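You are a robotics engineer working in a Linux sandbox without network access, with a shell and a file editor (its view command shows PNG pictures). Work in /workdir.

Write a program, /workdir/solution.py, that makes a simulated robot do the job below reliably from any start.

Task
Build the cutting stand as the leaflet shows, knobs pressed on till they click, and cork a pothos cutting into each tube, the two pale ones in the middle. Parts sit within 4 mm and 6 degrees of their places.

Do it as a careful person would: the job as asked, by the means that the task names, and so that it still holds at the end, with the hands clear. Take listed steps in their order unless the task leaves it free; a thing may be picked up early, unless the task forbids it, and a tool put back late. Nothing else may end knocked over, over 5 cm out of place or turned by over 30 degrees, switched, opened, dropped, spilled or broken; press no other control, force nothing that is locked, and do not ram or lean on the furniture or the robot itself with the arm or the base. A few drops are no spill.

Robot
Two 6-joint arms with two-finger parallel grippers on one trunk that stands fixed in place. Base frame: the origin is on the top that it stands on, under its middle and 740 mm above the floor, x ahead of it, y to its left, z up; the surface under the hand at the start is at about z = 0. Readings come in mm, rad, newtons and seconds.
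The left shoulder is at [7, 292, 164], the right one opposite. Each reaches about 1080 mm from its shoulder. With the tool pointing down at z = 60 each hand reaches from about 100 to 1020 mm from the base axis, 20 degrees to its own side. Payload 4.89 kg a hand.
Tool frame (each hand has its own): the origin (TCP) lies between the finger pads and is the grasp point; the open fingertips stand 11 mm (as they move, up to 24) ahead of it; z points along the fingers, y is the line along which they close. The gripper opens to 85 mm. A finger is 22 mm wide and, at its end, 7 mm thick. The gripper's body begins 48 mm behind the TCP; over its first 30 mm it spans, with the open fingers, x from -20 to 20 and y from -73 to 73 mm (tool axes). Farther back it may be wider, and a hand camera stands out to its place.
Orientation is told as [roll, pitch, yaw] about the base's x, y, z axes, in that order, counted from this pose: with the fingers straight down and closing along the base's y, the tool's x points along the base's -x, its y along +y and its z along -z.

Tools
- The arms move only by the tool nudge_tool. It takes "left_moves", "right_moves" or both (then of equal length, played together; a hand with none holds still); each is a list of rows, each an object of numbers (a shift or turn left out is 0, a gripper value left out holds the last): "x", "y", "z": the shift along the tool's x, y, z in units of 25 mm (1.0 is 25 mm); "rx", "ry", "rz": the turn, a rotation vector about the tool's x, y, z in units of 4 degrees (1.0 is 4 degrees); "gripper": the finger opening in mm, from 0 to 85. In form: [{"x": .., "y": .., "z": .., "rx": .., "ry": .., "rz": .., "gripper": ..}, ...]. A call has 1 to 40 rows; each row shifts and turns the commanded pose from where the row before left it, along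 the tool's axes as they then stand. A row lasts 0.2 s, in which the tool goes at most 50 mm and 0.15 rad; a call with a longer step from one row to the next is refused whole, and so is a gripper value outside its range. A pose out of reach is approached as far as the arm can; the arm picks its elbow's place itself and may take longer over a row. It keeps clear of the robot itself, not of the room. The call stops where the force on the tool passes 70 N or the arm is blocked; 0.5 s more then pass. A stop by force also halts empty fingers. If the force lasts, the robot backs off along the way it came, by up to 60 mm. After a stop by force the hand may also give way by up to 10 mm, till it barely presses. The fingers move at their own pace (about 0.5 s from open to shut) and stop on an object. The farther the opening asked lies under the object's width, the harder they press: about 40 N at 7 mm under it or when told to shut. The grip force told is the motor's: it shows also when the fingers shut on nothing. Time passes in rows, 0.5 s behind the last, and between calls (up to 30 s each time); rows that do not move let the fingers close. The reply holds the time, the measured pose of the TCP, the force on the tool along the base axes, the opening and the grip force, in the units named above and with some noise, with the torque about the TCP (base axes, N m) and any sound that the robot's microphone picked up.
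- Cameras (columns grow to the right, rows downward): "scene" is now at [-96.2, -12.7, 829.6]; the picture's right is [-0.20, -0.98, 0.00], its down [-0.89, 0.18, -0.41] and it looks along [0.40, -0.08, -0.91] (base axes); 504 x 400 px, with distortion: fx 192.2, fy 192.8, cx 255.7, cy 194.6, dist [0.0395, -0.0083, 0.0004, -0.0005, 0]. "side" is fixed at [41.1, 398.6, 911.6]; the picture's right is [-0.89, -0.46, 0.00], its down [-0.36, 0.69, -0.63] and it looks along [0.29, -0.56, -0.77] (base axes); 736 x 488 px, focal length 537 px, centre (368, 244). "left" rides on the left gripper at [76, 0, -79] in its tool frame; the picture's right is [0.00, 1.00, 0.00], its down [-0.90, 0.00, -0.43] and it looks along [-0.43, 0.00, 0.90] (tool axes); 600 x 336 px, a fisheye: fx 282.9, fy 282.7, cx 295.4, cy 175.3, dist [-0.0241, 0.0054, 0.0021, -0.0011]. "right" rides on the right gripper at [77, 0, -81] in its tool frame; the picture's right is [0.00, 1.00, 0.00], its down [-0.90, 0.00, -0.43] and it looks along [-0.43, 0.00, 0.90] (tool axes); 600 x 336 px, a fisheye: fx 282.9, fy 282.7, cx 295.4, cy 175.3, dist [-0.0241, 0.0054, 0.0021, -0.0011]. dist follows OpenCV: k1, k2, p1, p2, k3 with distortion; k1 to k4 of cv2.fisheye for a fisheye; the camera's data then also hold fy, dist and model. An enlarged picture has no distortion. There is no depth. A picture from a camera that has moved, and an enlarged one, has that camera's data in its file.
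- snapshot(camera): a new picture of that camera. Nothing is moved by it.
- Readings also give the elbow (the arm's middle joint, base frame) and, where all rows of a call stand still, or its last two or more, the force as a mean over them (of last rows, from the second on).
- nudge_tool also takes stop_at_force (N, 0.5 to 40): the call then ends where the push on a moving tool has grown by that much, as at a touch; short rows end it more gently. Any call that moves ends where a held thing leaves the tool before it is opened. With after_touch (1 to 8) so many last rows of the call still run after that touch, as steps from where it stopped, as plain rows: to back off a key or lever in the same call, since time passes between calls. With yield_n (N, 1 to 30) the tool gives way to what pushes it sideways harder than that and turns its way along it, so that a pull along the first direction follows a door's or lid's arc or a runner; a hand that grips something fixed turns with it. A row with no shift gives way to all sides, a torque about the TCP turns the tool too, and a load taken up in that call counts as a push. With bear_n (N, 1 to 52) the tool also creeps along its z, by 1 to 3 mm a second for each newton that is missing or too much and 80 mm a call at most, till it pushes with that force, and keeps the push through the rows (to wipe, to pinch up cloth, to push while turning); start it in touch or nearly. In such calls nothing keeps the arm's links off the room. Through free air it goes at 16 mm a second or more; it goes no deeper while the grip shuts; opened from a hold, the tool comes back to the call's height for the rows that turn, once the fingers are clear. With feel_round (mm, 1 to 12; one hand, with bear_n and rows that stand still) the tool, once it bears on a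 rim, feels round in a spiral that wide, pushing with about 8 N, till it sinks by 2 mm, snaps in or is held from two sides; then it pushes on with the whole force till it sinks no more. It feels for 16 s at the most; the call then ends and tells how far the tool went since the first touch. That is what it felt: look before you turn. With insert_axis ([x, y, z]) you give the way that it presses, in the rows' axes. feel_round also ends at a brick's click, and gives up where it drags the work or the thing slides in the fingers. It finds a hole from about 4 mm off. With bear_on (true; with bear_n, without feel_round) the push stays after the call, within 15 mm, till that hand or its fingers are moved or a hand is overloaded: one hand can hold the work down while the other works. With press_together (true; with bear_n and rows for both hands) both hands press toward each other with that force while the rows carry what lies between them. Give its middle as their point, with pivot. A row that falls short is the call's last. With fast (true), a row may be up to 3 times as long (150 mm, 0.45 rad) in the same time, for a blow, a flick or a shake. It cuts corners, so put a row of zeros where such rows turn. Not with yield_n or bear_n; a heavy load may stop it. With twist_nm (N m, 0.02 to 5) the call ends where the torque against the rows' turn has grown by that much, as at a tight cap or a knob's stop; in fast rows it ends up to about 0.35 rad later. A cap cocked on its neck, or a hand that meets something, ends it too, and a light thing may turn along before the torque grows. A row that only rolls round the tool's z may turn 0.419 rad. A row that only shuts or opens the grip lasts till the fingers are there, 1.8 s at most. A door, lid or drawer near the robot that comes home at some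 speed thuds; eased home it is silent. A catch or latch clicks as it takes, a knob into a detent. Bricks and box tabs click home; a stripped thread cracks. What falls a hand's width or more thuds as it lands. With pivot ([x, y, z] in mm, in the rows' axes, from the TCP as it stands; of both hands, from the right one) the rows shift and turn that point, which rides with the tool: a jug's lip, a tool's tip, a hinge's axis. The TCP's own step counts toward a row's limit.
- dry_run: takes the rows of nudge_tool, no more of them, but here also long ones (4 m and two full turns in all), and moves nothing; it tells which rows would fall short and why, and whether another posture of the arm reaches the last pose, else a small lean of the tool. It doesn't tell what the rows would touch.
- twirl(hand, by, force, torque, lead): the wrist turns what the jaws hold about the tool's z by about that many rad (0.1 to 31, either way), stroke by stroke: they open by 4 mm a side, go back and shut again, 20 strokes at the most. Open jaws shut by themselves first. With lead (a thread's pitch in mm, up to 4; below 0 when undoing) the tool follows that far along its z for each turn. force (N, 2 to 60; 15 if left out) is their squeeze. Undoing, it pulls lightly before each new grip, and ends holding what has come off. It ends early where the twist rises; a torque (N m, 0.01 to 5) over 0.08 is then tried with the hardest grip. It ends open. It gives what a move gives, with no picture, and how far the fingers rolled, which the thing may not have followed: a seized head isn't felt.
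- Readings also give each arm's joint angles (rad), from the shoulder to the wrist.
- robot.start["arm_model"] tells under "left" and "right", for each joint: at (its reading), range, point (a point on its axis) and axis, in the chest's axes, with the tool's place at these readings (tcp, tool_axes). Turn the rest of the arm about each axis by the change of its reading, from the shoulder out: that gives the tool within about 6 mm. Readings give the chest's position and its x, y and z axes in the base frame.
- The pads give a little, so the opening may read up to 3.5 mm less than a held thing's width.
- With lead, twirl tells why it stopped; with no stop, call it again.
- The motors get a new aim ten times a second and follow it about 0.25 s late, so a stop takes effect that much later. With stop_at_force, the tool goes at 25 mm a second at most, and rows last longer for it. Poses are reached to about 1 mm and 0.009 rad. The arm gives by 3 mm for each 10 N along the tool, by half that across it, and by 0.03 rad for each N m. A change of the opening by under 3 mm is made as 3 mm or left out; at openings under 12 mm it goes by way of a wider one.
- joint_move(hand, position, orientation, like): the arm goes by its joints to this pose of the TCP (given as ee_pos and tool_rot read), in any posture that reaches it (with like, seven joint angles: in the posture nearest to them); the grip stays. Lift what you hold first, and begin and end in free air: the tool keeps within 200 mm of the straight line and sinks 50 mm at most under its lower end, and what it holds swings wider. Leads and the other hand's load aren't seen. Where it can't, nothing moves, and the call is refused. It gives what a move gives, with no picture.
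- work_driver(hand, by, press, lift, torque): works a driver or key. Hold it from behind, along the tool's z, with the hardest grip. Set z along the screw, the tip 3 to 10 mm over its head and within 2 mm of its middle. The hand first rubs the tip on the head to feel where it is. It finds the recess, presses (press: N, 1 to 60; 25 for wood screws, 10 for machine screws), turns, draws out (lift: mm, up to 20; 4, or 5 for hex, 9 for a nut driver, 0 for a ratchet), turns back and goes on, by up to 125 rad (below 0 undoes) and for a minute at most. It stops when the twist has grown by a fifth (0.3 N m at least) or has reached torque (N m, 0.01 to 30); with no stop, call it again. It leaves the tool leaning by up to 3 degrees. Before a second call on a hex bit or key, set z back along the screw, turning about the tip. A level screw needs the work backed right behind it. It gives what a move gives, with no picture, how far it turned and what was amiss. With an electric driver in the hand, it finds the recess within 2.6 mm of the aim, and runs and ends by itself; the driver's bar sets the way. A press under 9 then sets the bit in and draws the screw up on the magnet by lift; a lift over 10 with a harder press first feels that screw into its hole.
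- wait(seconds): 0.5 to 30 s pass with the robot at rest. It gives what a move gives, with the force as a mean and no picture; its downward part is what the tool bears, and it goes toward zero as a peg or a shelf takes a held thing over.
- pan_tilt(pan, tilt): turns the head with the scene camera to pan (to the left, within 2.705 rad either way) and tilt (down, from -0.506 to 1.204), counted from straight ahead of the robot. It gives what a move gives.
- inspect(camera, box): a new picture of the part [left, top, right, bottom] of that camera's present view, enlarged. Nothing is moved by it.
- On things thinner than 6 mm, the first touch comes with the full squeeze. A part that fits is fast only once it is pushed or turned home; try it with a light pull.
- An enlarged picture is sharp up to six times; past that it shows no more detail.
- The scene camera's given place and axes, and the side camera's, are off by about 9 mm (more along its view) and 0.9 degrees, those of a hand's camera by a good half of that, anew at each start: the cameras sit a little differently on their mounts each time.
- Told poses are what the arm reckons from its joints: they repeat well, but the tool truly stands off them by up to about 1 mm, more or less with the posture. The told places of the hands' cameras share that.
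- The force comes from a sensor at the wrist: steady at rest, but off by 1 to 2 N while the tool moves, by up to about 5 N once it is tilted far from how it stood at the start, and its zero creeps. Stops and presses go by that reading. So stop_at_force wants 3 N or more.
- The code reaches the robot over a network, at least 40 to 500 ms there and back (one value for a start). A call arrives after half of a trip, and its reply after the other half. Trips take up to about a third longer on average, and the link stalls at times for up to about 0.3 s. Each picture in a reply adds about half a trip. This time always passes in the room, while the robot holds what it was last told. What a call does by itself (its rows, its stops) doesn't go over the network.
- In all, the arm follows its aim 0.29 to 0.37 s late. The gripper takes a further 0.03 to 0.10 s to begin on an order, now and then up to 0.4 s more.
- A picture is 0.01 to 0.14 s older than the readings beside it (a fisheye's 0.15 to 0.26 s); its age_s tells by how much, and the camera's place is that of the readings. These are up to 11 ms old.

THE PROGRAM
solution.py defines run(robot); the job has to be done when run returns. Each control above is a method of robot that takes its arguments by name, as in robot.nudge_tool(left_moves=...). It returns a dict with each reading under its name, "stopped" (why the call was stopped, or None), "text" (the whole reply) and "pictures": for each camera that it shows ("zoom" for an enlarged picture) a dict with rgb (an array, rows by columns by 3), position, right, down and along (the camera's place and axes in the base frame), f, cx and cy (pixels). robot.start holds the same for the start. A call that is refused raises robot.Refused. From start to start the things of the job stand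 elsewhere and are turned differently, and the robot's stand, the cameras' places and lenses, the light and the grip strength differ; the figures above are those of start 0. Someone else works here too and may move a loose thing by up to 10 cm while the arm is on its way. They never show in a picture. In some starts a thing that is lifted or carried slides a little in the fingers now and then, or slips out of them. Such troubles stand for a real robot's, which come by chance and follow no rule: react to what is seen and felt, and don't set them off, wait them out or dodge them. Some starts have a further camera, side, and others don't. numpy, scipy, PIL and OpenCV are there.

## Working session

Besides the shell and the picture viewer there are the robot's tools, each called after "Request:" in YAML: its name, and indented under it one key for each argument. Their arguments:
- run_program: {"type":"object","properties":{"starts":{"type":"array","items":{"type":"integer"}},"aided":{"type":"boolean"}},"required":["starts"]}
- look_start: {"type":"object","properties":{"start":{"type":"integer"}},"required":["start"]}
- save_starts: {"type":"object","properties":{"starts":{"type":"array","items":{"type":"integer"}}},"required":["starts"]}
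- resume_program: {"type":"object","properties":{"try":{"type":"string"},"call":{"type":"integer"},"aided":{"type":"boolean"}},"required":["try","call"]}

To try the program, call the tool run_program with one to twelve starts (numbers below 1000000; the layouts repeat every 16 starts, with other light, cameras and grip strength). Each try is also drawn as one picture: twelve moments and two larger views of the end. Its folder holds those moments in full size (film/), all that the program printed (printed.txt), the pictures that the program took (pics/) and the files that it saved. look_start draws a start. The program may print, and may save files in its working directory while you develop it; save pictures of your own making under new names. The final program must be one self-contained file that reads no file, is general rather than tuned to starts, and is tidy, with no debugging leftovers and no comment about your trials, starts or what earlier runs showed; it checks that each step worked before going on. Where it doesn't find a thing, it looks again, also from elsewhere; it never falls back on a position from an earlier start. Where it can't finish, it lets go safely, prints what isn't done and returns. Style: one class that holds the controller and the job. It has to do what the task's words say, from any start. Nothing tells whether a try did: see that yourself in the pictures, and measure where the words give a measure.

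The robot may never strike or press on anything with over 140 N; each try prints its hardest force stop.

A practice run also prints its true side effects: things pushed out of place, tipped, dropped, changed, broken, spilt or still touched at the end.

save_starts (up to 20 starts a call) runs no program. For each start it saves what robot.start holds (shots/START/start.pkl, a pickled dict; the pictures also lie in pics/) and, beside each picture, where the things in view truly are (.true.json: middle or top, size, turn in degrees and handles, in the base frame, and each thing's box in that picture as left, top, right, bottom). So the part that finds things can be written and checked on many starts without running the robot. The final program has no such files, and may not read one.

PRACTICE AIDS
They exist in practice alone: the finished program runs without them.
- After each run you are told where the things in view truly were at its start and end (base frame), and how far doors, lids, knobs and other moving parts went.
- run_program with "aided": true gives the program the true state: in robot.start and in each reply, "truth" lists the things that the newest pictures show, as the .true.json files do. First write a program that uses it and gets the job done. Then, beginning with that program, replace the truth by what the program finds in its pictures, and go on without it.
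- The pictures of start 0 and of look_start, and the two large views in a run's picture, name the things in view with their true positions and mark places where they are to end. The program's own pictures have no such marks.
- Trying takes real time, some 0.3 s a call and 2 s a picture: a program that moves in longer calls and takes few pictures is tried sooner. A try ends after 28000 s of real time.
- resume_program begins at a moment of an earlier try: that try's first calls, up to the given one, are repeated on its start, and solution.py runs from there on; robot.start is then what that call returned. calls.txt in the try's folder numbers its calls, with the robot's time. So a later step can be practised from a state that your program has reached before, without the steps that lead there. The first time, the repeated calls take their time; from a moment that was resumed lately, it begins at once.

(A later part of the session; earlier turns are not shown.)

```bash
cd /workdir; wc -l dev/p*.py; ls runs | tail -12
```

```text
  259 dev/p1_geom.py
  308 dev/p2_vision.py
  166 dev/p3_parts.py
  175 dev/p4_find.py
  166 dev/p5_motion.py
  238 dev/p6_look.py
  356 dev/p7_job.py
   53 dev/p9_dev.py
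   14 dev/prep.py
 1735 total
013_start5
014_start5
015_start5
016_start5
017_start4
018_start4
019_start4
020_start4
021_start4
022_start4
023_start4
023_start5
```

```bash
cd /workdir; cat dev/p7_job.py
```

```text
    # ------------------------------------------------------------ planning

    def ease(self, hand, poses, way, without):
        """How freely the open hand comes to each pose along its fingers, from 0 to 2; far below if it doesn't."""
        pads, body = np.vstack([pad_balls(way.opening), pad_balls(way.width)]), hand_balls(way.opening)
        blocks, top = self.obstacles_for(hand, [*without, "top"]), self.blocks["top"]
        alive, room = np.flatnonzero(gap(placed_balls(poses, pads), pads[:, 3], top) > 1), np.full(len(poses), -9.0)
        tips = rest = np.full(len(alive), 1e3)
        for back in (0, 22, APPROACH):
            T = poses[alive] @ pose(-back * Z)
            tips = np.minimum(tips, gap(placed_balls(T, pads), pads[:, 3], blocks))
            rest = np.minimum(rest, self.room_at(hand, T, body, blocks + top))
            free = (tips > 0.5) & (rest > 1.5)
            alive, tips, rest = alive[free], tips[free], rest[free]
        room[alive] = np.minimum(tips, 6) / 6 + np.minimum(rest, 24) / 24
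        return room

    def put_ease(self, hand, thing, puts, way, height):
        """As ease, for tool poses that the thing is let down to from this height."""
        room = self.ease(hand, puts, way, [thing.name])
        free = np.flatnonzero(room > -5)
        over = self.room_at(hand, shifted(puts[free], height * Z), hand_balls(way.width), self.obstacles_for(hand, [thing.name]))
        room[free[over < 3]] = -9
        return room

    def way_out(self, hand, thing, grasp, way):
        """Shifts that lift the thing from among its neighbours, and how much it would brush against them."""
        blocks = self.obstacles_for(hand, [thing.name, "top"])
        hand_itself = np.vstack([pad_balls(way.width), hand_balls(way.width)])
        balls, slides, rise, best = thing.kind.balls, [0 * X], 60, (None, 9.0)
        if thing.on:
            rise, balls = 60 if thing.on is self.rack else thing.kind.entry + 18, balls[:0]
        else:
            sideways = [turn(Z, a) @ unit(thing.T[:3, 2] * (1, 1, 0) + 1e-3 * X) for a in range(0, 360, 45)]
            slides += [far * aside + 3 * Z for far in (25, 55, 95) for aside in sideways]
        for slide in slides:
            path = np.vstack([np.linspace(0 * X, slide, 5), np.linspace(slide, slide + rise * Z, 9)])
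            at = (carry(thing.T, balls[:, :3]) + path[:, None]).reshape(-1, 1, 3)
            depth = np.maximum(balls[:, 3] - gap(at, np.zeros(1), blocks).reshape(len(path), -1), 0)
            cost = np.maximum(depth - depth[0], 0).max(0).sum() / 15 + np.linalg.norm(slide) / 150
            if cost < best[1] and self.room_at(hand, shifted(np.tile(grasp, (len(path), 1, 1)), path), hand_itself, blocks).min() > 0:
                best = ([slide, slide + rise * Z], cost)
            if best[1] < 0.2:
                break
        return best

    def plan(self, thing, seat=None, hands=HANDS):
        """The best grasp by which a hand takes the thing and, if a seat is given, sets it there; None if there is none."""
        options = []
        for hand, way in itertools.product(hands, thing.kind.grasps):
            takes = thing.T @ way.poses
            scores = self.ease(hand, takes, way, [thing.name]) - way.cost - 0.3 * (1 + takes[:, 2, 2])
            if thing.sort == "cutting":
                balls = np.vstack([pad_balls(way.opening), hand_balls(way.opening)])
                scores += np.minimum(gap(placed_balls(takes, balls), balls[:, 3], self.blocks[thing.name][-1:]), 0) / 15
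            for side, failed in thing.failed:
                scores -= (side == hand) * np.exp(-np.linalg.norm((takes - failed)[:, :3] * (4, 4, 4, 0.05), axis=(1, 2)))
            take, score = takes[scores.argmax()], scores.max()
            held = np.linalg.inv(take) @ thing.T
            if seat is not None and score > -4:
                puts = seat @ thing.kind.rolls @ np.linalg.inv(held)
                score += self.put_ease(hand, thing, puts, way, thing.kind.entry + HOVER).max()
            options.append(SimpleNamespace(hand=hand, way=way, score=score, take=take, held=held))
        options = sorted((option for option in options if option.score > -4), key=lambda option: -option.score)[:6]
        for option in options:
            option.lift, brushing = self.way_out(option.hand, thing, option.take, option.way)
            option.score -= brushing
        return max((option for option in options if option.lift), key=lambda option: option.score, default=None)

    def free_places(self, thing, near):
        """Poses in which the thing could rest clear of all else, the best first, and how good they are."""
        spots = ground(((120, 620), (-470, 330)))[::10, ::10].reshape(-1, 3)
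        places = np.stack([flat_pose(*spot, yaw) @ rest for rest in thing.kind.rests[:1]
                           for spot in spots for yaw in range(0, 360, 45)])
        blocks = self.obstacles([thing.name, "top"]) + [block(self.plinth.T, (200, 60, 100))]
        blocks += [rod(arm.base * (1, 1, 0), arm.base, 170) for arm in self.arms.values()]
        balls = thing.kind.balls[::len(thing.kind.balls) // 12 + 1]
        room = gap(placed_balls(places, balls), balls[:, 3], blocks)
        room = np.minimum(room, 70) + 0.5 * np.minimum(gap(places[:, None, :3, 3], np.zeros(1), blocks), 100) - 1e3 * (room < 8)
        merit = room / 40 - np.linalg.norm(places[:, :3, 3] - near, axis=1) / 600
        order = np.argsort(-merit)[:min(60, np.sum(merit > -5))]
        return places[order], merit[order]

    # ------------------------------------------------------------ taking and setting down

    def holds(self, hand):
        return self.state[hand + "_finger_force"] > 1.0

    def in_place(self, thing, view):
        """Whether a last view from just before the grasp still shows the thing where it was."""
        if thing.sort == "cutting":
            body = carry(thing.T, np.outer(np.arange(-80, 15, 3), Z))
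            colour = np.maximum(*(tint_at([view], name, body)[0] for name in ("cork", "stem")))
            share = np.mean(colour[sighted(view, body)[1]].tolist() + [1])
        else:
            subject = thing.on if thing.sort == "tube" else thing
            share = abs(fit(subject.kind.shape, subject.T, [view], ON_TOP, (3, 2), firmness=30.0)[1]) if subject else 1
        log('  in place', round(share, 2))
        return share > 0.15

    def pick(self, thing, plan):
        """Takes the thing by the planned grasp and lifts it. Returns whether the hand holds it."""
        hand, way, near = plan.hand, plan.way, plan.take @ pose(-APPROACH * Z)
        log('  pick', thing.name, hand, 'w', way.width, way.opening, 'tilt', round(angle_between(plan.held[:3, 2], -Z)), fmt(plan.take), 'score', round(plan.score, 2), np.round(plan.lift[0]))
        thing.failed.append((hand, plan.take))
        if not self.travel(hand, near, way.opening):
            log('  no way to the grasp')
            return False
        if not self.in_place(thing, self.shoot(hand, [thing.name, *([thing.on.name] if thing.on else [])])):
            return False
        taken = not self.slide(hand, plan.take, 25, stop_at_force=5 if thing.sort == "cutting" else 10)
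        for under in thing.kind.closing * taken:
            if not self.holds(hand):
                self.grip(hand, way.width - under)
        if not (taken and self.holds(hand) and (thing.sort == "cutting" or abs(self.width(hand) - way.width + 1) < 4)):
            log('  grasp failed')
            self.release(hand, way.opening)
            if thing.sort == "tube" and taken and len(thing.failed) > 1:
                self.forget(thing, thing.T[:3, 3])
            return False
        off = twist_between(plan.held, np.linalg.inv(self.tool(hand)) @ thing.T)
        self.note_hold(hand, thing, twisted(plan.held, off * (1, 0, 1, 0, 1, 0)))
        self.note(thing, None)
        thing.failed, thing.first_view = [], self.shoot(hand)
        log('  HOLD0', thing.name, self.robot.n, np.round(thing.held[:3].ravel(), 4).tolist())
        for shift in plan.lift:
            if shift.any() and self.slide(hand, shifted(plan.take, shift), 70) and self.still_held(hand, thing):
                self.slide(hand, shifted(plan.take, shift), 40)
            if not self.still_held(hand, thing):
                return False
        return True

    def note_hold(self, hand, thing, held):
        thing.held = held
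        self.load[hand] = np.column_stack([carry(held, thing.kind.balls[:, :3]), thing.kind.balls[:, 3]])

    def still_held(self, hand, thing):
        """Whether the thing is still in the fingers; if not, it is given up as lost below them."""
        if len(self.load[hand]) and not self.holds(hand):
            self.grip(hand, self.opening[hand])
        if len(self.load[hand]) and not self.holds(hand):
            self.forget(thing, self.tool(hand)[:3, 3] * (1, 1, 0))
            self.load[hand] = np.zeros((0, 4))
        return len(self.load[hand]) > 0

    def bring(self, hand, thing, goal):
        """Carries the held thing till the tool is at the goal. Returns whether it got there, still holding it."""
        arrived = self.travel(hand, goal)
        return self.still_held(hand, thing) and (arrived or self.travel(hand, goal) and self.still_held(hand, thing))

    def release(self, hand, opening):
        """Opens the fingers and draws them back."""
        self.grip(hand, opening)
        self.load[hand] = np.zeros((0, 4))
        self.slide(hand, self.aim[hand] @ pose(-APPROACH * Z), 80)

    def see_hold(self, hand, thing, own):
        """Lets the other hand look at the held thing from the side, and notes how it sits in the fingers."""
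        rest, tool = self.rest[hand], self.tool(hand)
        self.rest[hand], thing.T = self.joints(hand), tool @ thing.held
        points = carry(thing.T, np.outer((-80, -60, -40, -20, -8), Z)) if thing.sort == "cutting" else self.marks_of(thing)
        views = self.look(other(hand), points, 3, 330 if thing.sort == "rail" else 230, views=[own])
        self.rest[hand] = rest
        if thing.sort == "cutting":
            T, share = fit_cutting(thing.T, views[1:], (14, 8, 5, 3, 2), firmness=2.0)
        else:
            T, share = fit(thing.kind.shape, thing.T, views, FREE, (10, 6, 3, 2), firmness=2.0)
        log('  see hold', len(views), round(share, 2), np.round(twist_between(thing.held, np.linalg.inv(tool) @ T) * (1, 1, 1, 57, 57, 57), 1))
        thing.T = None
        if len(views) > 1 and share > 0.4:
            self.note_hold(hand, thing, np.linalg.inv(tool) @ T)

    def set_down(self, hand, thing, way):
        """Lays the held thing on a free part of the top. Returns whether it lies there."""
        places, merit = self.free_places(thing, self.tool(hand)[:3, 3])
        puts = (places[:, None] @ thing.kind.rolls @ np.linalg.inv(thing.held)).reshape(-1, 4, 4)
        merit = np.repeat(merit, len(thing.kind.rolls)) + puts[:, 2, 2] * -2
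        puts, merit = puts[np.argsort(-merit)[:400]], -np.sort(-merit)[:400]
        room = self.put_ease(hand, thing, puts, way, 45)
        merit += room - 0.05 * np.abs(joints_for(self.arms[hand], puts)[0] - self.joints(hand)).sum(1)
        for best in np.argsort(-merit)[:min(5, np.sum(room > -5))]:
            if self.bring(hand, thing, shifted(puts[best], 45 * Z)):
                self.slide(hand, puts[best], 25, stop_at_force=4)
                self.note(thing, puts[best] @ thing.held)
                self.release(hand, way.opening)
                log('  set down', thing.name, fmt(thing.T))
                return True
            if not len(self.load[hand]):
                break
        return False

    # ------------------------------------------------------------ fitting

    def track_stand(self, hand, view):
        """Corrects the stand's place by the view. Returns whether the view agrees with it."""
        guide = next((rail for rail in self.all_of("rail") if rail.on is self.plinth), self.plinth)
        veil(view, self.screens([guide.name]) + ball_blocks(self.tool(hand), self.load[hand], 4))
        T, share = fit(guide.kind.shape, guide.T, [view], ON_TOP, (4, 2, 2), firmness=100.0)
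        log('  track', guide.name, round(share, 2), np.round(twist_between(guide.T, T)[[0, 1, 5]] * (1, 1, 57.3), 2))
        if share > 0.5:
            self.note(self.plinth, T @ np.linalg.inv(guide.T) @ self.plinth.T)
        return not 0 <= share < 0.3

    def let_down(self, hand, thing, put):
        """Lowers the held thing till the tool is at put, feeling round on a rim that it meets. Returns whether it is home."""
        entry, soft = thing.kind.entry, thing.sort == "cutting"
        self.slide(hand, shifted(put, (entry + 4) * Z), 40, stop_at_force=8)
        for _ in range(3):
            down = self.aim[hand][2, 3] - put[2, 3] + (1.5 if soft else 7)
            met = self.slide(hand, shifted(self.aim[hand], -down * Z), 10 if down < 40 else 25, stop_at_force=4 if soft else 8)
            short = self.tool(hand)[2, 3] - put[2, 3]
            log('  left to go', round(short, 1))
            if short < (7 if thing.sort == "knob" else 3.5):
                return bool(met) or soft
            if soft or not self.holds(hand):
                break
            self.send(hand, [self.aim[hand]] * 2, bear_n=10, feel_round=5, insert_axis=(-self.aim[hand][2, :3]).tolist())
            if self.tool(hand)[2, 3] - put[2, 3] > short - 2:
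                break
        return False

    def insert(self, hand, thing, way, seat):
        """Sets the held thing into its seat on the plinth and lets go. Returns whether it went home."""
        height, places = thing.kind.entry + HOVER, seat @ thing.kind.rolls
        checked = {"stand": False, "hold": False}
        for _ in range(4):
            puts = self.plinth.T @ places @ np.linalg.inv(thing.held)
            room = self.put_ease(hand, thing, puts, way, height)
            best = np.argmax(room - 0.3 * np.abs(joints_for(self.arms[hand], puts)[0] - self.joints(hand)).sum(1) ** 0.5)
            if room[best] < -5 or not self.bring(hand, thing, shifted(puts[best], height * Z)):
                return False
            view = self.shoot(hand)
            log('  HOLD', thing.name, self.robot.n, np.round(thing.held[:3].ravel(), 4).tolist())
            if not self.track_stand(hand, view) and not checked["stand"]:
                self.follow(other(hand), self.plinth)
                checked["stand"] = True
                continue
            if thing.sort == "cutting" and not checked["hold"]:
                self.see_hold(hand, thing, view)
                checked["hold"] = True
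                continue
            put = self.plinth.T @ places[best] @ np.linalg.inv(thing.held)
            home = self.let_down(hand, thing, put)
            if not self.still_held(hand, thing):
                return False
            self.shoot(hand)
            if home:
                self.note(thing, self.plinth.T @ places[best], self.plinth)
                self.release(hand, way.opening)
                return True
            self.slide(hand, shifted(self.aim[hand], (put[2, 3] + height - self.aim[hand][2, 3]) * Z), 40)
            if not self.still_held(hand, thing):
                return False
            if thing.sort != "tube":
                self.see_hold(hand, thing, self.shoot(hand))
            self.follow(other(hand), self.plinth)
        return False

    def press(self, hand, point, force):
        """Presses down on the point with the fingertips. Returns how much higher it was met; None if out of reach."""
        opening, tips = 13, pose((0, 0, -fingertip(13)))
        poses = np.stack([pose(point, turn(Z, yaw) @ FINGERS_DOWN) @ tips for yaw in ALL_ROUND])
        room = self.room_at(hand, shifted(poses, 3 * Z), hand_balls(opening), self.obstacles_for(hand))
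        best = np.argmax(np.minimum(room, 20) - np.abs(joints_for(self.arms[hand], poses)[0] - self.joints(hand)).sum(1))
        if room[best] < 3 or not self.travel(hand, shifted(poses[best], 30 * Z), opening):
            return None
        self.slide(hand, shifted(poses[best], -6 * Z), 25, stop_at_force=4)
        met = self.tool(hand)[2, 3] - poses[best][2, 3]
        log('  touch', round(met, 1))
        if force and -4 < met < 12:
            self.slide(hand, shifted(poses[best], -22 * Z), 10, stop_at_force=force)
            self.slide(hand, shifted(poses[best], 6 * Z), 25)
            self.slide(hand, shifted(poses[best], -6 * Z), 15, stop_at_force=4)
            met = self.tool(hand)[2, 3] - poses[best][2, 3]
            log('  pressed', round(met, 1))
        self.slide(hand, shifted(poses[best], 40 * Z), 80)
        return met

    def seated(self, hand, thing):
        """Whether the thing sits in its seat: a knob is pressed and felt, a tube is felt, the rest are looked at."""
        if thing.sort in ("knob", "tube"):
            top = carry(thing.T, thing.kind.shape.solids[0][-1] * Z)
            met = self.press(hand, top, 40 if thing.sort == "knob" else 0)
            return met is None or abs(met) < 2.5
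        views = self.look(hand, self.marks_of(thing), 2, 300 if thing.sort == "rail" else 190, [thing.name])
        if thing.sort == "cutting":
            T, share = fit_cutting(thing.T, views, (5, 3, 2), firmness=5.0)
        else:
            T, share = fit(thing.kind.shape, thing.T, views, FREE, (5, 3, 2), firmness=5.0)
        log('  seated', thing.name, round(share, 2), np.round(twist_between(thing.T, T) * (1, 1, 1, 57, 57, 57), 1))
        return True

    # ------------------------------------------------------------ the job

    def best_plan(self, things, seat=None):
        """Chooses among the things, looks closely at the chosen one and plans its grasp. Gives both."""
        plans = [(thing, self.plan(thing, seat)) for thing in things]
        thing, plan = max(plans, key=lambda pair: pair[1].score if pair[1] else -9 - len(pair[0].failed))
        hand = plan.hand if plan else nearer_hand(thing.T[:3, 3])
        if not self.examine(hand, thing):
            return None, None
        return thing, self.plan(thing, seat, [hand]) or self.plan(thing, seat, [other(hand)])

    def move_aside(self, things):
        """Lays one of the things on a free part of the top."""
        thing, plan = self.best_plan(things)
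        log('ASIDE', thing and thing.name, bool(plan))
        if plan and self.pick(thing, plan):
            self.set_down(plan.hand, thing, plan.way)
        elif thing and not plan:
            thing.failed.append(("left", np.eye(4)))

    def cuttings_on(self, things):
        """The loose cuttings that lie on these things or touch them."""
        blocks, balls = [b for thing in things for b in self.blocks[thing.name]], KINDS["cutting"].balls
        return [cutting for cutting in self.unfitted("cutting") if not cutting.on and len(cutting.failed) < 3 and gap(
            carry(cutting.T, balls[:, :3]) - np.outer((0, 20, 40), Z)[:, None], balls[:, 3], blocks).min() < 5]

    def install(self, sort, seat, shade):
        """Does one step of the leaflet. Returns whether it is done."""
        for _ in range(8):
            if any(len(load) for load in self.load.values()):
                break
            if not self.search(sort, lambda: self.unfitted(sort, shade)):
                break
            things = self.unfitted(sort, shade)
            if sort == "tube":
                things = things[:1]
            thing, plan = self.best_plan(things, self.plinth.T @ seat)
            if thing and not plan:
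                self.move_aside([thing])
            elif thing and self.pick(thing, plan):
                if self.insert(plan.hand, thing, plan.way, seat):
                    if self.seated(plan.hand, thing):
                        return True
                    self.forget(thing, thing.T[:3, 3])
                elif len(self.load[plan.hand]):
                    self.set_down(plan.hand, thing, plan.way)
        return False

    def take_stock(self):
        self.survey()
        for thing in self.all_of("knob", "cutting"):
            if not thing.sure and not thing.on:
                self.examine(nearer_hand(thing.T[:3, 3]), thing)
        self.search("cutting", lambda: len(self.all_of("cutting")) == 4, 8)

    def clear_parts(self):
        for _ in range(10):
            lying = self.cuttings_on(self.all_of("plinth", "rail", "upright", "knob"))
            if len(self.all_of("upright", "knob")) < 4:
                lying += [c for c in self.unfitted("cutting") if c.T[2, 3] > 24 and not c.on and len(c.failed) < 3
                          and not any(c is known for known in lying)]
            if lying:
                self.move_aside(lying)
```

```bash
cd /workdir; cat dev/p6_look.py; cat dev/p5_motion.py
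```

```text
    # ------------------------------------------------------------ what is where

    def add(self, sort, T, shade=None, on=None):
        thing = SimpleNamespace(name=f"{sort} {next(self.numbers)}", sort=sort, kind=KINDS[sort], shade=shade,
                                T=None, on=None, failed=[])
        self.things.append(thing)
        self.note(thing, T, on)
        return thing

    def note(self, thing, T, on=None):
        """Keeps where the thing is and what it sits in; what sits in it goes along. T is None while it is held."""
        for rider in self.things:
            if rider.on is thing:
                self.note(rider, T @ np.linalg.inv(thing.T) @ rider.T, thing)
        if T is not None and thing.sort == "cutting" and on is None:
            T = pose(T[:3, 3], axes_along(T[:3, 2], Z))
            for hole in self.holder_holes():
                if np.linalg.norm(T[:3, 3] - hole[:3, 3]) < 26 and T[2, 2] > 0.9:
                    T, on = hole, self.holder
        thing.T, thing.on = T, on
        if T is None:
            self.blocks[thing.name] = []
        else:
            self.blocks[thing.name] = cutting_blocks(T) if thing.sort == "cutting" else boxes(thing.kind.shape, T)

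    def forget(self, thing, place):
        """Gives the thing up as lost somewhere near this place."""
        log('  FORGET', thing.name, np.round(place))
        self.things = [known for known in self.things if known is not thing]
        self.last_seen[thing.sort] = np.array(place)
        del self.blocks[thing.name]

    def all_of(self, *sorts):
        return [thing for thing in self.things if thing.sort in sorts]

    def unfitted(self, sort, shade=None):
        """The known things of this sort and shade that aren't part of the stand yet."""
        return [thing for thing in self.all_of(sort) if thing.on is not self.plinth and shade in (None, thing.shade)]

    def holder_holes(self):
        return [self.holder.T @ pose((x, 0, 102)) for x in HOLDER_HOLES]

    # ------------------------------------------------------------ looking

    def screens(self, without=()):
        """The blocks that hide what lies behind them."""
        clear = ("top", "unseen", "walls", "tube")
        return self.obstacles([*without, *(name for name in self.blocks if name.split()[0] in clear)])

    def shoot(self, hand, without=()):
        """A picture from a hand's camera, as a view in which the robot and the known things hide what they cover."""
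        picture = self.robot.inspect(camera=hand, box=ZOOM)["pictures"]["zoom"]
        hidden = []
        for side in HANDS:
            centres, radii = arm_balls(arm_rods(self.arms[side], arm_at(self.arms[side], self.joints(side)[None])[1]))
            opening = min(self.width(side), 85)
            balls = np.vstack([pad_balls(opening), hand_balls(opening)[7 * (side == hand):]])
            hidden += [np.column_stack([centres[0], radii + 12])[:-4 if side == hand else None],
                       np.column_stack([carry(self.tool(side), balls[:, :3]), balls[:, 3] + 2])]
        view = make_view(picture, self.eye[hand], hidden)
        veil(view, self.screens(without))
        return view

    def tool_for_view(self, hand, target, distance, yaw, lean=0.0, heading=0.0):
        """The tool pose from which the camera looks at the target, leaning by that much from straight down."""
        axes = turn(Z, heading) @ turn(Y, lean) @ turn(Z, yaw - heading) @ np.column_stack([Y, X, -Z])
        return pose(np.asarray(target, float) - distance * axes[:, 2], axes) @ np.linalg.inv(self.mount[hand])

    def viewpoints(self, hand, points, distance, without):
        """Tool poses with a view of the points: the poses, the directions of view and how good each view is."""
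        target, arm = points.mean(0), self.arms[hand]
        slants = [(0, 0), *itertools.product((22, 42, 60), range(0, 360, 30))]
        options = np.array([(far, yaw, *slant) for far in (0, 70, 160) for yaw in range(0, 360, 45) for slant in slants])
        poses = np.stack([self.tool_for_view(hand, target, distance + far, *rest) for far, *rest in options])
        free = self.room_at(hand, poses, np.vstack([pad_balls(85), hand_balls(85)]), self.obstacles_for(hand)) > 25
        poses, options = poses[free], options[free]
        eyes, Q = (poses @ self.mount[hand])[:, :3, 3], joints_for(arm, poses)[0]
        centres, radii = arm_balls(arm_rods(arm, arm_at(arm, Q)[1])[:4])
        screens, seen = self.screens(without) + self.arm_blocks(other(hand), self.rest[other(hand)])[:7], np.zeros(len(poses))
        if len(self.load[other(hand)]):
            screens += ball_blocks(self.tool(other(hand)), hand_balls(self.width(other(hand)))[::2], 2)
        for point in points:
            seen += (hits(point, eyes - point, screens) > 1) & (rod_gap(centres, radii, eyes, point + 0 * eyes, 10) > 0)
        return poses, unit(target - eyes), seen / len(points) - options[:, 0] / 900 - (options[:, 2] / 130) ** 2

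    def look(self, hand, points, count, distance=200, without=(), views=()):
        """Adds views of the points, from well spread places, up to count; the other hand helps where this one can't."""
        views = list(views)
        for side in (hand, other(hand)):
            if len(views) >= min(count, 2) or len(self.load[side]):
                continue
            poses, ways, merit = self.viewpoints(side, points, distance, without)
            Q = joints_for(self.arms[side], poses)[0]
            for _ in range(count + 10):
                if len(views) == count or not np.any(merit > 0):
                    break
                spread = np.min([angle_between(ways, view.told[:3, 2]) for view in views] + [np.full(len(ways), 50)], 0)
                best = np.argmax(merit + spread / 70 - 0.06 * np.abs(Q - self.joints(side)).max(1) - 9 * (merit <= 0))
                if self.travel(side, poses[best], 85, tries=25):
                    views.append(self.shoot(side, without))
                    merit[angle_between(ways, ways[best]) < 12] = 0
                else:
                    merit[np.abs(Q - Q[best]).max(1) < 0.5] = 0
        return views

    # ------------------------------------------------------------ finding

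    def survey(self):
        """Looks over the whole top with both hands, sets their cameras right and notes all that they show."""
        stations = {"right": ((480, -330, 520, 0), (230, -330, 520, 0), (200, -90, 520, 40), (450, -70, 520, 0),
                              (300, -20, 400, -75), (300, -20, 380, 90)),
                    "left": ((430, 100, 520, 0), (400, 320, 520, 0), (170, 220, 520, -40), (300, 20, 400, 75),
                             (300, 20, 380, -90))}
        seen = {hand: [] for hand in HANDS}
        for hand in HANDS:
            for x, y, distance, yaw in stations[hand]:
                if self.travel(hand, self.tool_for_view(hand, (x, y, 0), distance, yaw), 85):
                    seen[hand].append(self.shoot(hand))
        views = seen["left"] + seen["right"]
        boards = [(shape, matches(shape, views)[0][1]) for shape in (PLINTH, RAIL)]
        for hand in HANDS:
            boards = list(zip((PLINTH, RAIL), calibrate(self.eye[hand], seen[hand], boards)))
        leaflet = matches(LEAFLET, views, ((380, 680), (-300, 250)), turns=(-15, 15))[0][1]
        self.blocks.update(leaflet=leaflet_blocks(leaflet), walls=find_walls(views))
        score, second = matches(LEAFLET, views, ((380, 680), (leaflet[1, 3] + 420, 800)), turns=(-9, 9))[0]
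        if score > 0.2:
            self.blocks["other kit"] = other_kit_blocks(second)
        self.holder, self.rack = (self.add(sort, locate(KINDS[sort].shape, views)[0][1]) for sort in ("holder", "rack"))
        for x in RACK_HOLES:
            self.add("tube", self.rack.T @ pose((x, 0, 6)), on=self.rack)
        self.plinth = self.add("plinth", boards[0][1])
        for view in views:
            veil(view, self.screens())
        rail = self.add("rail", boards[1][1])
        self.blocks["unseen"] = [block(pose((330, -100, 0)), (400, 570, 70)), block(self.holder.T, (180, 60, 205))]
        for hand in HANDS[::-1]:
            seen[hand] += self.look(hand, self.marks_of(self.plinth), 4, 250, [self.plinth.name, rail.name])
            own = [view for view in seen[hand] if view.eye is self.eye[hand]]
            self.note(self.plinth, calibrate(self.eye[hand], own, boards, (3, 2, 2))[0])
            if hand == "right":
                seen[hand] += self.look(hand, carry(self.holder.T, brick((-130, 0, 130), (-45, 45), [25])), 4, 340)
        views = seen["left"] + seen["right"]
        for sort in ("upright", "knob", "cutting"):
            self.discover(sort, views, TABLE)
        del self.blocks["unseen"]
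        save_views(views, 'survey')
        for view in views:
            veil(view, self.screens())
        self.unseen = unseen_share(views)

    def discover(self, sort, views, area, least=0.5):
        """Notes the things of this sort that the views show in the area and that aren't known yet."""
        kind, known = KINDS[sort], [thing.T for thing in self.all_of(sort) if thing.T is not None]
        if sort == "cutting":
            found = find_cuttings(views, area, self.holder_holes(), known)
        else:
            found = [(share, T) for share, T in locate(kind.shape, views, kind.count, area=area)
                     if all(np.linalg.norm(middle_of(kind.shape, T) - middle_of(kind.shape, K)) > 22 for K in known)]
        log('  discover', sort, [(round(s, 2), fmt(T)) for s, T in found[:5]])
        for share, T in found:
            shade = shade_of(T, views) if sort == "cutting" else None
            if share > least and sum(thing.shade == shade for thing in self.all_of(sort)) < (2 if shade else kind.count):
                self.add(sort, T, shade).sure = share > 0.75

    def search(self, sort, enough, looks=14):
        """Looks near the last place of such a thing, and where the top was seen least, till there is enough."""
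        low = self.obstacles(["top", *(thing.name for thing in self.all_of("cutting"))])
        need = self.unseen + 0.01
        if sort in self.last_seen:
            need = 0.05 * need + np.exp(-np.linalg.norm(CELLS - self.last_seen[sort], axis=1) / 120)
        need *= gap(CELLS[:, None], np.zeros(1), low + [block(b[0] @ pose(14 * Z), b[1]) for b in self.blocks["leaflet"][2:]]) > 5
        near, views = np.linalg.norm(CELLS - CELLS[:, None], axis=2) < 75, []
        for _ in range(looks):
            if enough():
                break
            patch = np.flatnonzero(near[np.argmax(near @ need)])
            points = CELLS[patch[np.argsort(-need[patch])[:16:2]]]
            log('  search', sort, np.round(points.mean(0)))
            self.blocks["unseen"] = [block(pose(points.mean(0) * (1, 1, 0)), (200, 200, 75))]
            new = self.look(nearer_hand(points[0]), points, 3, 300)
            del self.blocks["unseen"]
            need *= unseen_share(new)
            need[patch] *= 0.1
            views = views[-9:] + new
            if new:
                self.discover(sort, views, around(points.mean(0), 200))
        return enough()

    def marks_of(self, thing):
        """Points of the thing that a view should show."""
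        if thing.sort == "cutting":
            return carry(thing.T, np.outer((-70, -35, 4, 8, 12), Z))
        corners = np.vstack(thing.kind.shape.solids)
        return carry(thing.T, np.linspace(corners.min(0), corners.max(0), 7)[1:-1])

    def refit(self, thing, views):
        """The thing's pose by these views, and how well they agree with it."""
        if thing.sort == "cutting":
            return fit_cutting(thing.T, views, freedom=FIXED if thing.on else None, firmness=2.0)
        return fit(thing.kind.shape, thing.T, views, ON_TOP, firmness=2.0)

    def examine(self, hand, thing):
        """Looks closely at the thing and notes where it is. Returns whether it is still known."""
        if thing.on in (self.holder, self.rack):
            self.follow(hand, thing.on)
        if thing.sort == "tube":
            return True
        distance = 300 if thing.sort == "rail" else 190
        views = self.look(hand, self.marks_of(thing), 3 if thing.sort == "cutting" else 2, distance, [thing.name])
        if len(views) < 2:
            return True
        T, share = self.refit(thing, views)
        log('  examine', thing.name, fmt(T), round(share, 2), np.round(apart(T, thing.T), 1))
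        if share < (0.3 if thing.on else 0.45):
            self.forget(thing, thing.T[:3, 3])
            self.discover(thing.sort, views, around(T[:3, 3], 120))
            return False
        self.note(thing, T, thing.on)
        thing.shade, thing.sure = thing.shade and shade_of(T, views), True
        if thing.sort == "cutting" and len(self.all_of("knob")) < 2:
            self.discover("knob", views, around(T[:3, 3], 80), 0.3)
        return True

    def follow(self, hand, stand):
        """Looks whether the plinth, the rack or the holder is where it was, and finds it anew if it isn't."""
        shape, without = stand.kind.shape, [stand.name]
        views = self.look(hand, self.marks_of(stand), 2, 300, without)
        T, share = self.refit(stand, views) if views else (stand.T, 1)
        log('  follow', stand.name, fmt(T), round(share, 2), np.round(apart(T, stand.T), 1))
        if share < 0.5:
            without += [thing.name for thing in self.things if thing.on is stand]
            views += self.look(hand, self.marks_of(stand), 3, 480, without)
            turns = (yaw_of(stand.T) - 60, yaw_of(stand.T) + 60)
            fits = locate(shape, views, area=around(stand.T[:3, 3], 150), turns=turns)
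            share, T = max([(share + 0.1, T), *fits], key=lambda match: match[0])
            log('  found', stand.name, fmt(T), round(share, 2), np.round(apart(T, stand.T), 1))
        self.note(stand, T)


# ---------------------------------------------------------------- the robot at work

APPROACH, HOVER = 50, 14


class CuttingStand:
    """The controller of both arms, and the job."""

    def __init__(self, robot):
        self.robot, self.state = robot, robot.start
        self.arms = {hand: make_arm(hand, robot.start) for hand in HANDS}
        self.aim = {hand: self.tool(hand) for hand in HANDS}
        self.opening = {hand: 85.0 for hand in HANDS}
        self.load = {hand: np.zeros((0, 4)) for hand in HANDS}
        self.mount = {hand: np.linalg.inv(self.tool(hand)) @ told_camera(robot.start["pictures"][hand]) for hand in HANDS}
        self.eye = {hand: SimpleNamespace(fix=np.eye(4), cast=None) for hand in HANDS}
        self.blocks = {"trunk": trunk_blocks(self.arms.values()), "top": [block(pose(-500 * Z), (3000, 3000, 500))],
                       "unseen": [block(pose((510, 0, 0)), (220, 900, 200)), block(pose((680, 0, 0)), (70, 900, 268))]}
        self.rest = {hand: np.array([swing, -0.4, 1.45, 1.05, np.pi / 2, 0]) for hand, swing in zip(HANDS, (-0.5, -0.1))}
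        self.random = np.random.default_rng(0)
        self.things, self.numbers, self.last_seen, self.unseen = [], itertools.count(), {}, np.ones(len(CELLS))
        self.plinth = self.holder = self.rack = None

    # ------------------------------------------------------------ moving

    def tool(self, hand):
        axes = Rotation.from_euler("xyz", self.state[hand + "_tool_rot"]).as_matrix() @ FINGERS_DOWN
        return pose(self.state[hand + "_ee_pos"], axes)

    def force(self, hand):
        return np.array(self.state[hand + "_wrist_force"])

    def width(self, hand):
        return self.state[hand + "_grip_width"]

    def joints(self, hand):
        return joints_for(self.arms[hand], self.aim[hand][None])[0][0]

    def send(self, hand, poses, opening=None, **options):
        """Plays tool poses, one a row. Returns why the robot stopped early, or None."""
        rows, last = [], self.aim[hand]
        for T in poses:
            shift = last[:3, :3].T @ (T[:3, 3] - last[:3, 3]) / 25
            spin = np.degrees(Rotation.from_matrix(last[:3, :3].T @ T[:3, :3]).as_rotvec()) / 4
            rows.append(dict(zip(("x", "y", "z", "rx", "ry", "rz"), map(float, (*shift, *spin)))))
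            last = T
        if opening is not None:
            rows[0]["gripper"] = self.opening[hand] = float(opening)
        for first in range(0, len(rows), 40):
            self.state = self.robot.nudge_tool(**{hand + "_moves": rows[first:first + 40]}, **options)
            if self.state["stopped"]:
                break
        off, twist = apart(last, self.tool(hand))
        drifted = self.state["stopped"] or off > 2.5 or twist > 1.2
        self.aim[hand] = self.tool(hand) if drifted else last.copy()
        return self.state["stopped"]

    def slide(self, hand, goal, speed=150, **options):
        """Moves the tool on a straight line, at this speed in mm a second."""
        way, twist = apart(self.aim[hand], goal)
        rows = int(np.ceil(max(way / (0.2 * speed), twist / 7, 1)))
        return self.send(hand, between(self.aim[hand], goal, np.arange(1, rows + 1) / rows), **options)

    def grip(self, hand, opening):
        self.send(hand, [self.aim[hand]], opening)

    def obstacles(self, without=()):
        return [b for name, blocks in self.blocks.items() if name not in without for b in blocks]

    def obstacles_for(self, hand, without=()):
        """What a hand has to keep clear of while the other arm is at rest."""
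        return self.obstacles(without) + self.arm_blocks(other(hand), self.rest[other(hand)])

    def arm_blocks(self, hand, Q):
        T, joints = arm_at(self.arms[hand], Q[None])
        blocks = [rod(a[0], b[0], radius + 20) for a, b, radius, _ in arm_rods(self.arms[hand], joints)]
        blocks += ball_blocks(T[0], self.load[hand][::len(self.load[hand]) // 12 + 1], 25)
        return blocks + [block(T[0] @ pose((20, 0, -65)), (70, 65, 85), 25)]

    def clearance(self, hand, Q, balls, blocks):
        """How far the arm and the balls on its tool stay from the blocks and the arm, for each row of joint angles."""
        T, joints = arm_at(self.arms[hand], Q)
        rods = arm_rods(self.arms[hand], joints)
        (centres, radii), at = arm_balls(rods), placed_balls(T, balls)
        upper, wrist = rods[0][3] + rods[1][3], rods[-1][3]
        least = np.minimum(gap(at, balls[:, 3], blocks), gap(centres[:, upper:], radii[upper:] + 8, blocks))
        foreign = [b for b in blocks if not any(b is own for own in self.blocks["trunk"])]
        least = np.minimum(least, 5 * gap(centres[:, :upper], radii[:upper] + 8, foreign))
        for a, b, radius, _ in rods[:2] + rods[3:4]:
            least = np.minimum(least, rod_gap(at, balls[:, 3], a, b, radius + 10))
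        for a, b, radius, _ in rods[:2]:
            least = np.minimum(least, rod_gap(centres[:, -wrist:], radii[-wrist:], a, b, radius + 12))
        return least

    def room_at(self, hand, T, balls, blocks):
        """The clearance at each of the tool poses; far below zero where a pose is out of reach."""
        Q, reached = joints_for(self.arms[hand], T)
        room = np.full(len(T), -1e3)
        if reached.any():
            room[reached] = self.clearance(hand, Q[reached], balls, blocks)
        return room

    def route(self, hand, goal, opening, tries):
        """Joint angles, closely spaced, along a free way to the goal pose; None if no way is found."""
        arm, start = self.arms[hand], self.aim[hand]
        (first, last), (_, reached) = joints_for(arm, np.stack([start, goal]))
        if not reached:
            return None
        balls = np.vstack([pad_balls(opening), hand_balls(opening), self.load[hand]])
        blocks = self.obstacles() + self.arm_blocks(other(hand), self.joints(other(hand)))
        ends = self.clearance(hand, np.stack([first, last]), balls, blocks)
        if ends[1] < -3:
            return None

        def free(corners):
            Q = np.vstack([np.linspace(a, b, int(np.abs((b - a) * (60, 60, 45, 30, 25, 16)).max()) + 2)
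                           for a, b in zip(corners, corners[1:])])
            T = arm_at(arm, Q)[0]
            if np.abs(joints_for(arm, T)[0] - Q).max() > 0.01:
                return None
            gone = np.r_[0, np.cumsum(np.linalg.norm(np.diff(T[:, :3, 3], axis=0), axis=1))]
            wanted = np.minimum(25, np.minimum(ends[0] + 0.1 * gone, ends[1] + 0.1 * (gone[-1] - gone))) - 1.5
            return Q if np.all(self.clearance(hand, Q, balls, blocks) >= wanted) else None

        def ways():
            for up in sorted(itertools.product((0, 50, 110, 190, 300), repeat=2), key=sum):
                Q, reached = joints_for(arm, np.stack([shifted(start, up[0] * Z), shifted(goal, up[1] * Z)]))
                if reached[1] and (reached[0] or not up[0]):
                    yield [first, *Q, last]
            for _ in range(tries):
                poses = np.stack([shifted(T, self.random.uniform((-60, -120, 0), (200, 120, 300))) for T in (start, goal)])
                Q, reached = joints_for(arm, poses)
                middle = np.array([Q[:, 0].mean(), -0.1, 1.5, 1.4, np.pi / 2, Q[:, 5].mean()])
                if reached.all():
                    yield [first, *Q, last]
                    yield [first, Q[0], middle, Q[1], last]

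        return next((Q for Q in map(free, ways()) if Q is not None), None)

    def travel(self, hand, goal, opening=None, alone=True, tries=300):
        """Takes the tool round everything known to the goal pose. Returns whether it got there."""
        if alone:
            self.park(other(hand))
        Q = self.route(hand, goal, min(max(opening or 0, self.width(hand)), 85), tries)
        if Q is None:
            return False
        T = arm_at(self.arms[hand], Q)[0]
        spins = Rotation.from_matrix(T[:-1, :3, :3].transpose(0, 2, 1) @ T[1:, :3, :3]).magnitude()
        steps = np.maximum(np.linalg.norm(np.diff(T[:, :3, 3], axis=0), axis=1) / 45, spins / 0.135)
        gone = np.r_[0, np.cumsum(np.maximum(steps, np.abs(np.diff(Q, axis=0)).max(1) / 0.2) + 1e-9)]
        rows = np.arange(int(np.ceil(gone[-1])) + 2)
        pace = np.minimum(1, np.minimum(rows + 1, len(rows) - rows) / 3)
        marks = np.cumsum(pace) / pace.sum() * gone[-1]
        poses = arm_at(self.arms[hand], np.column_stack([np.interp(marks, gone, q) for q in Q.T]))[0]
        poses[-1] = goal
        stopped = self.send(hand, [*poses, goal], opening)
        off, twist = apart(goal, self.tool(hand))
        return not stopped and off < 4 and twist < 2

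    def park(self, hand):
        """Folds the arm up on its own side, if it isn't there yet."""
        rest = arm_at(self.arms[hand], self.rest[hand][None])[0][0]
        return apart(rest, self.aim[hand])[0] < 5 or self.travel(hand, rest, alone=False)
```

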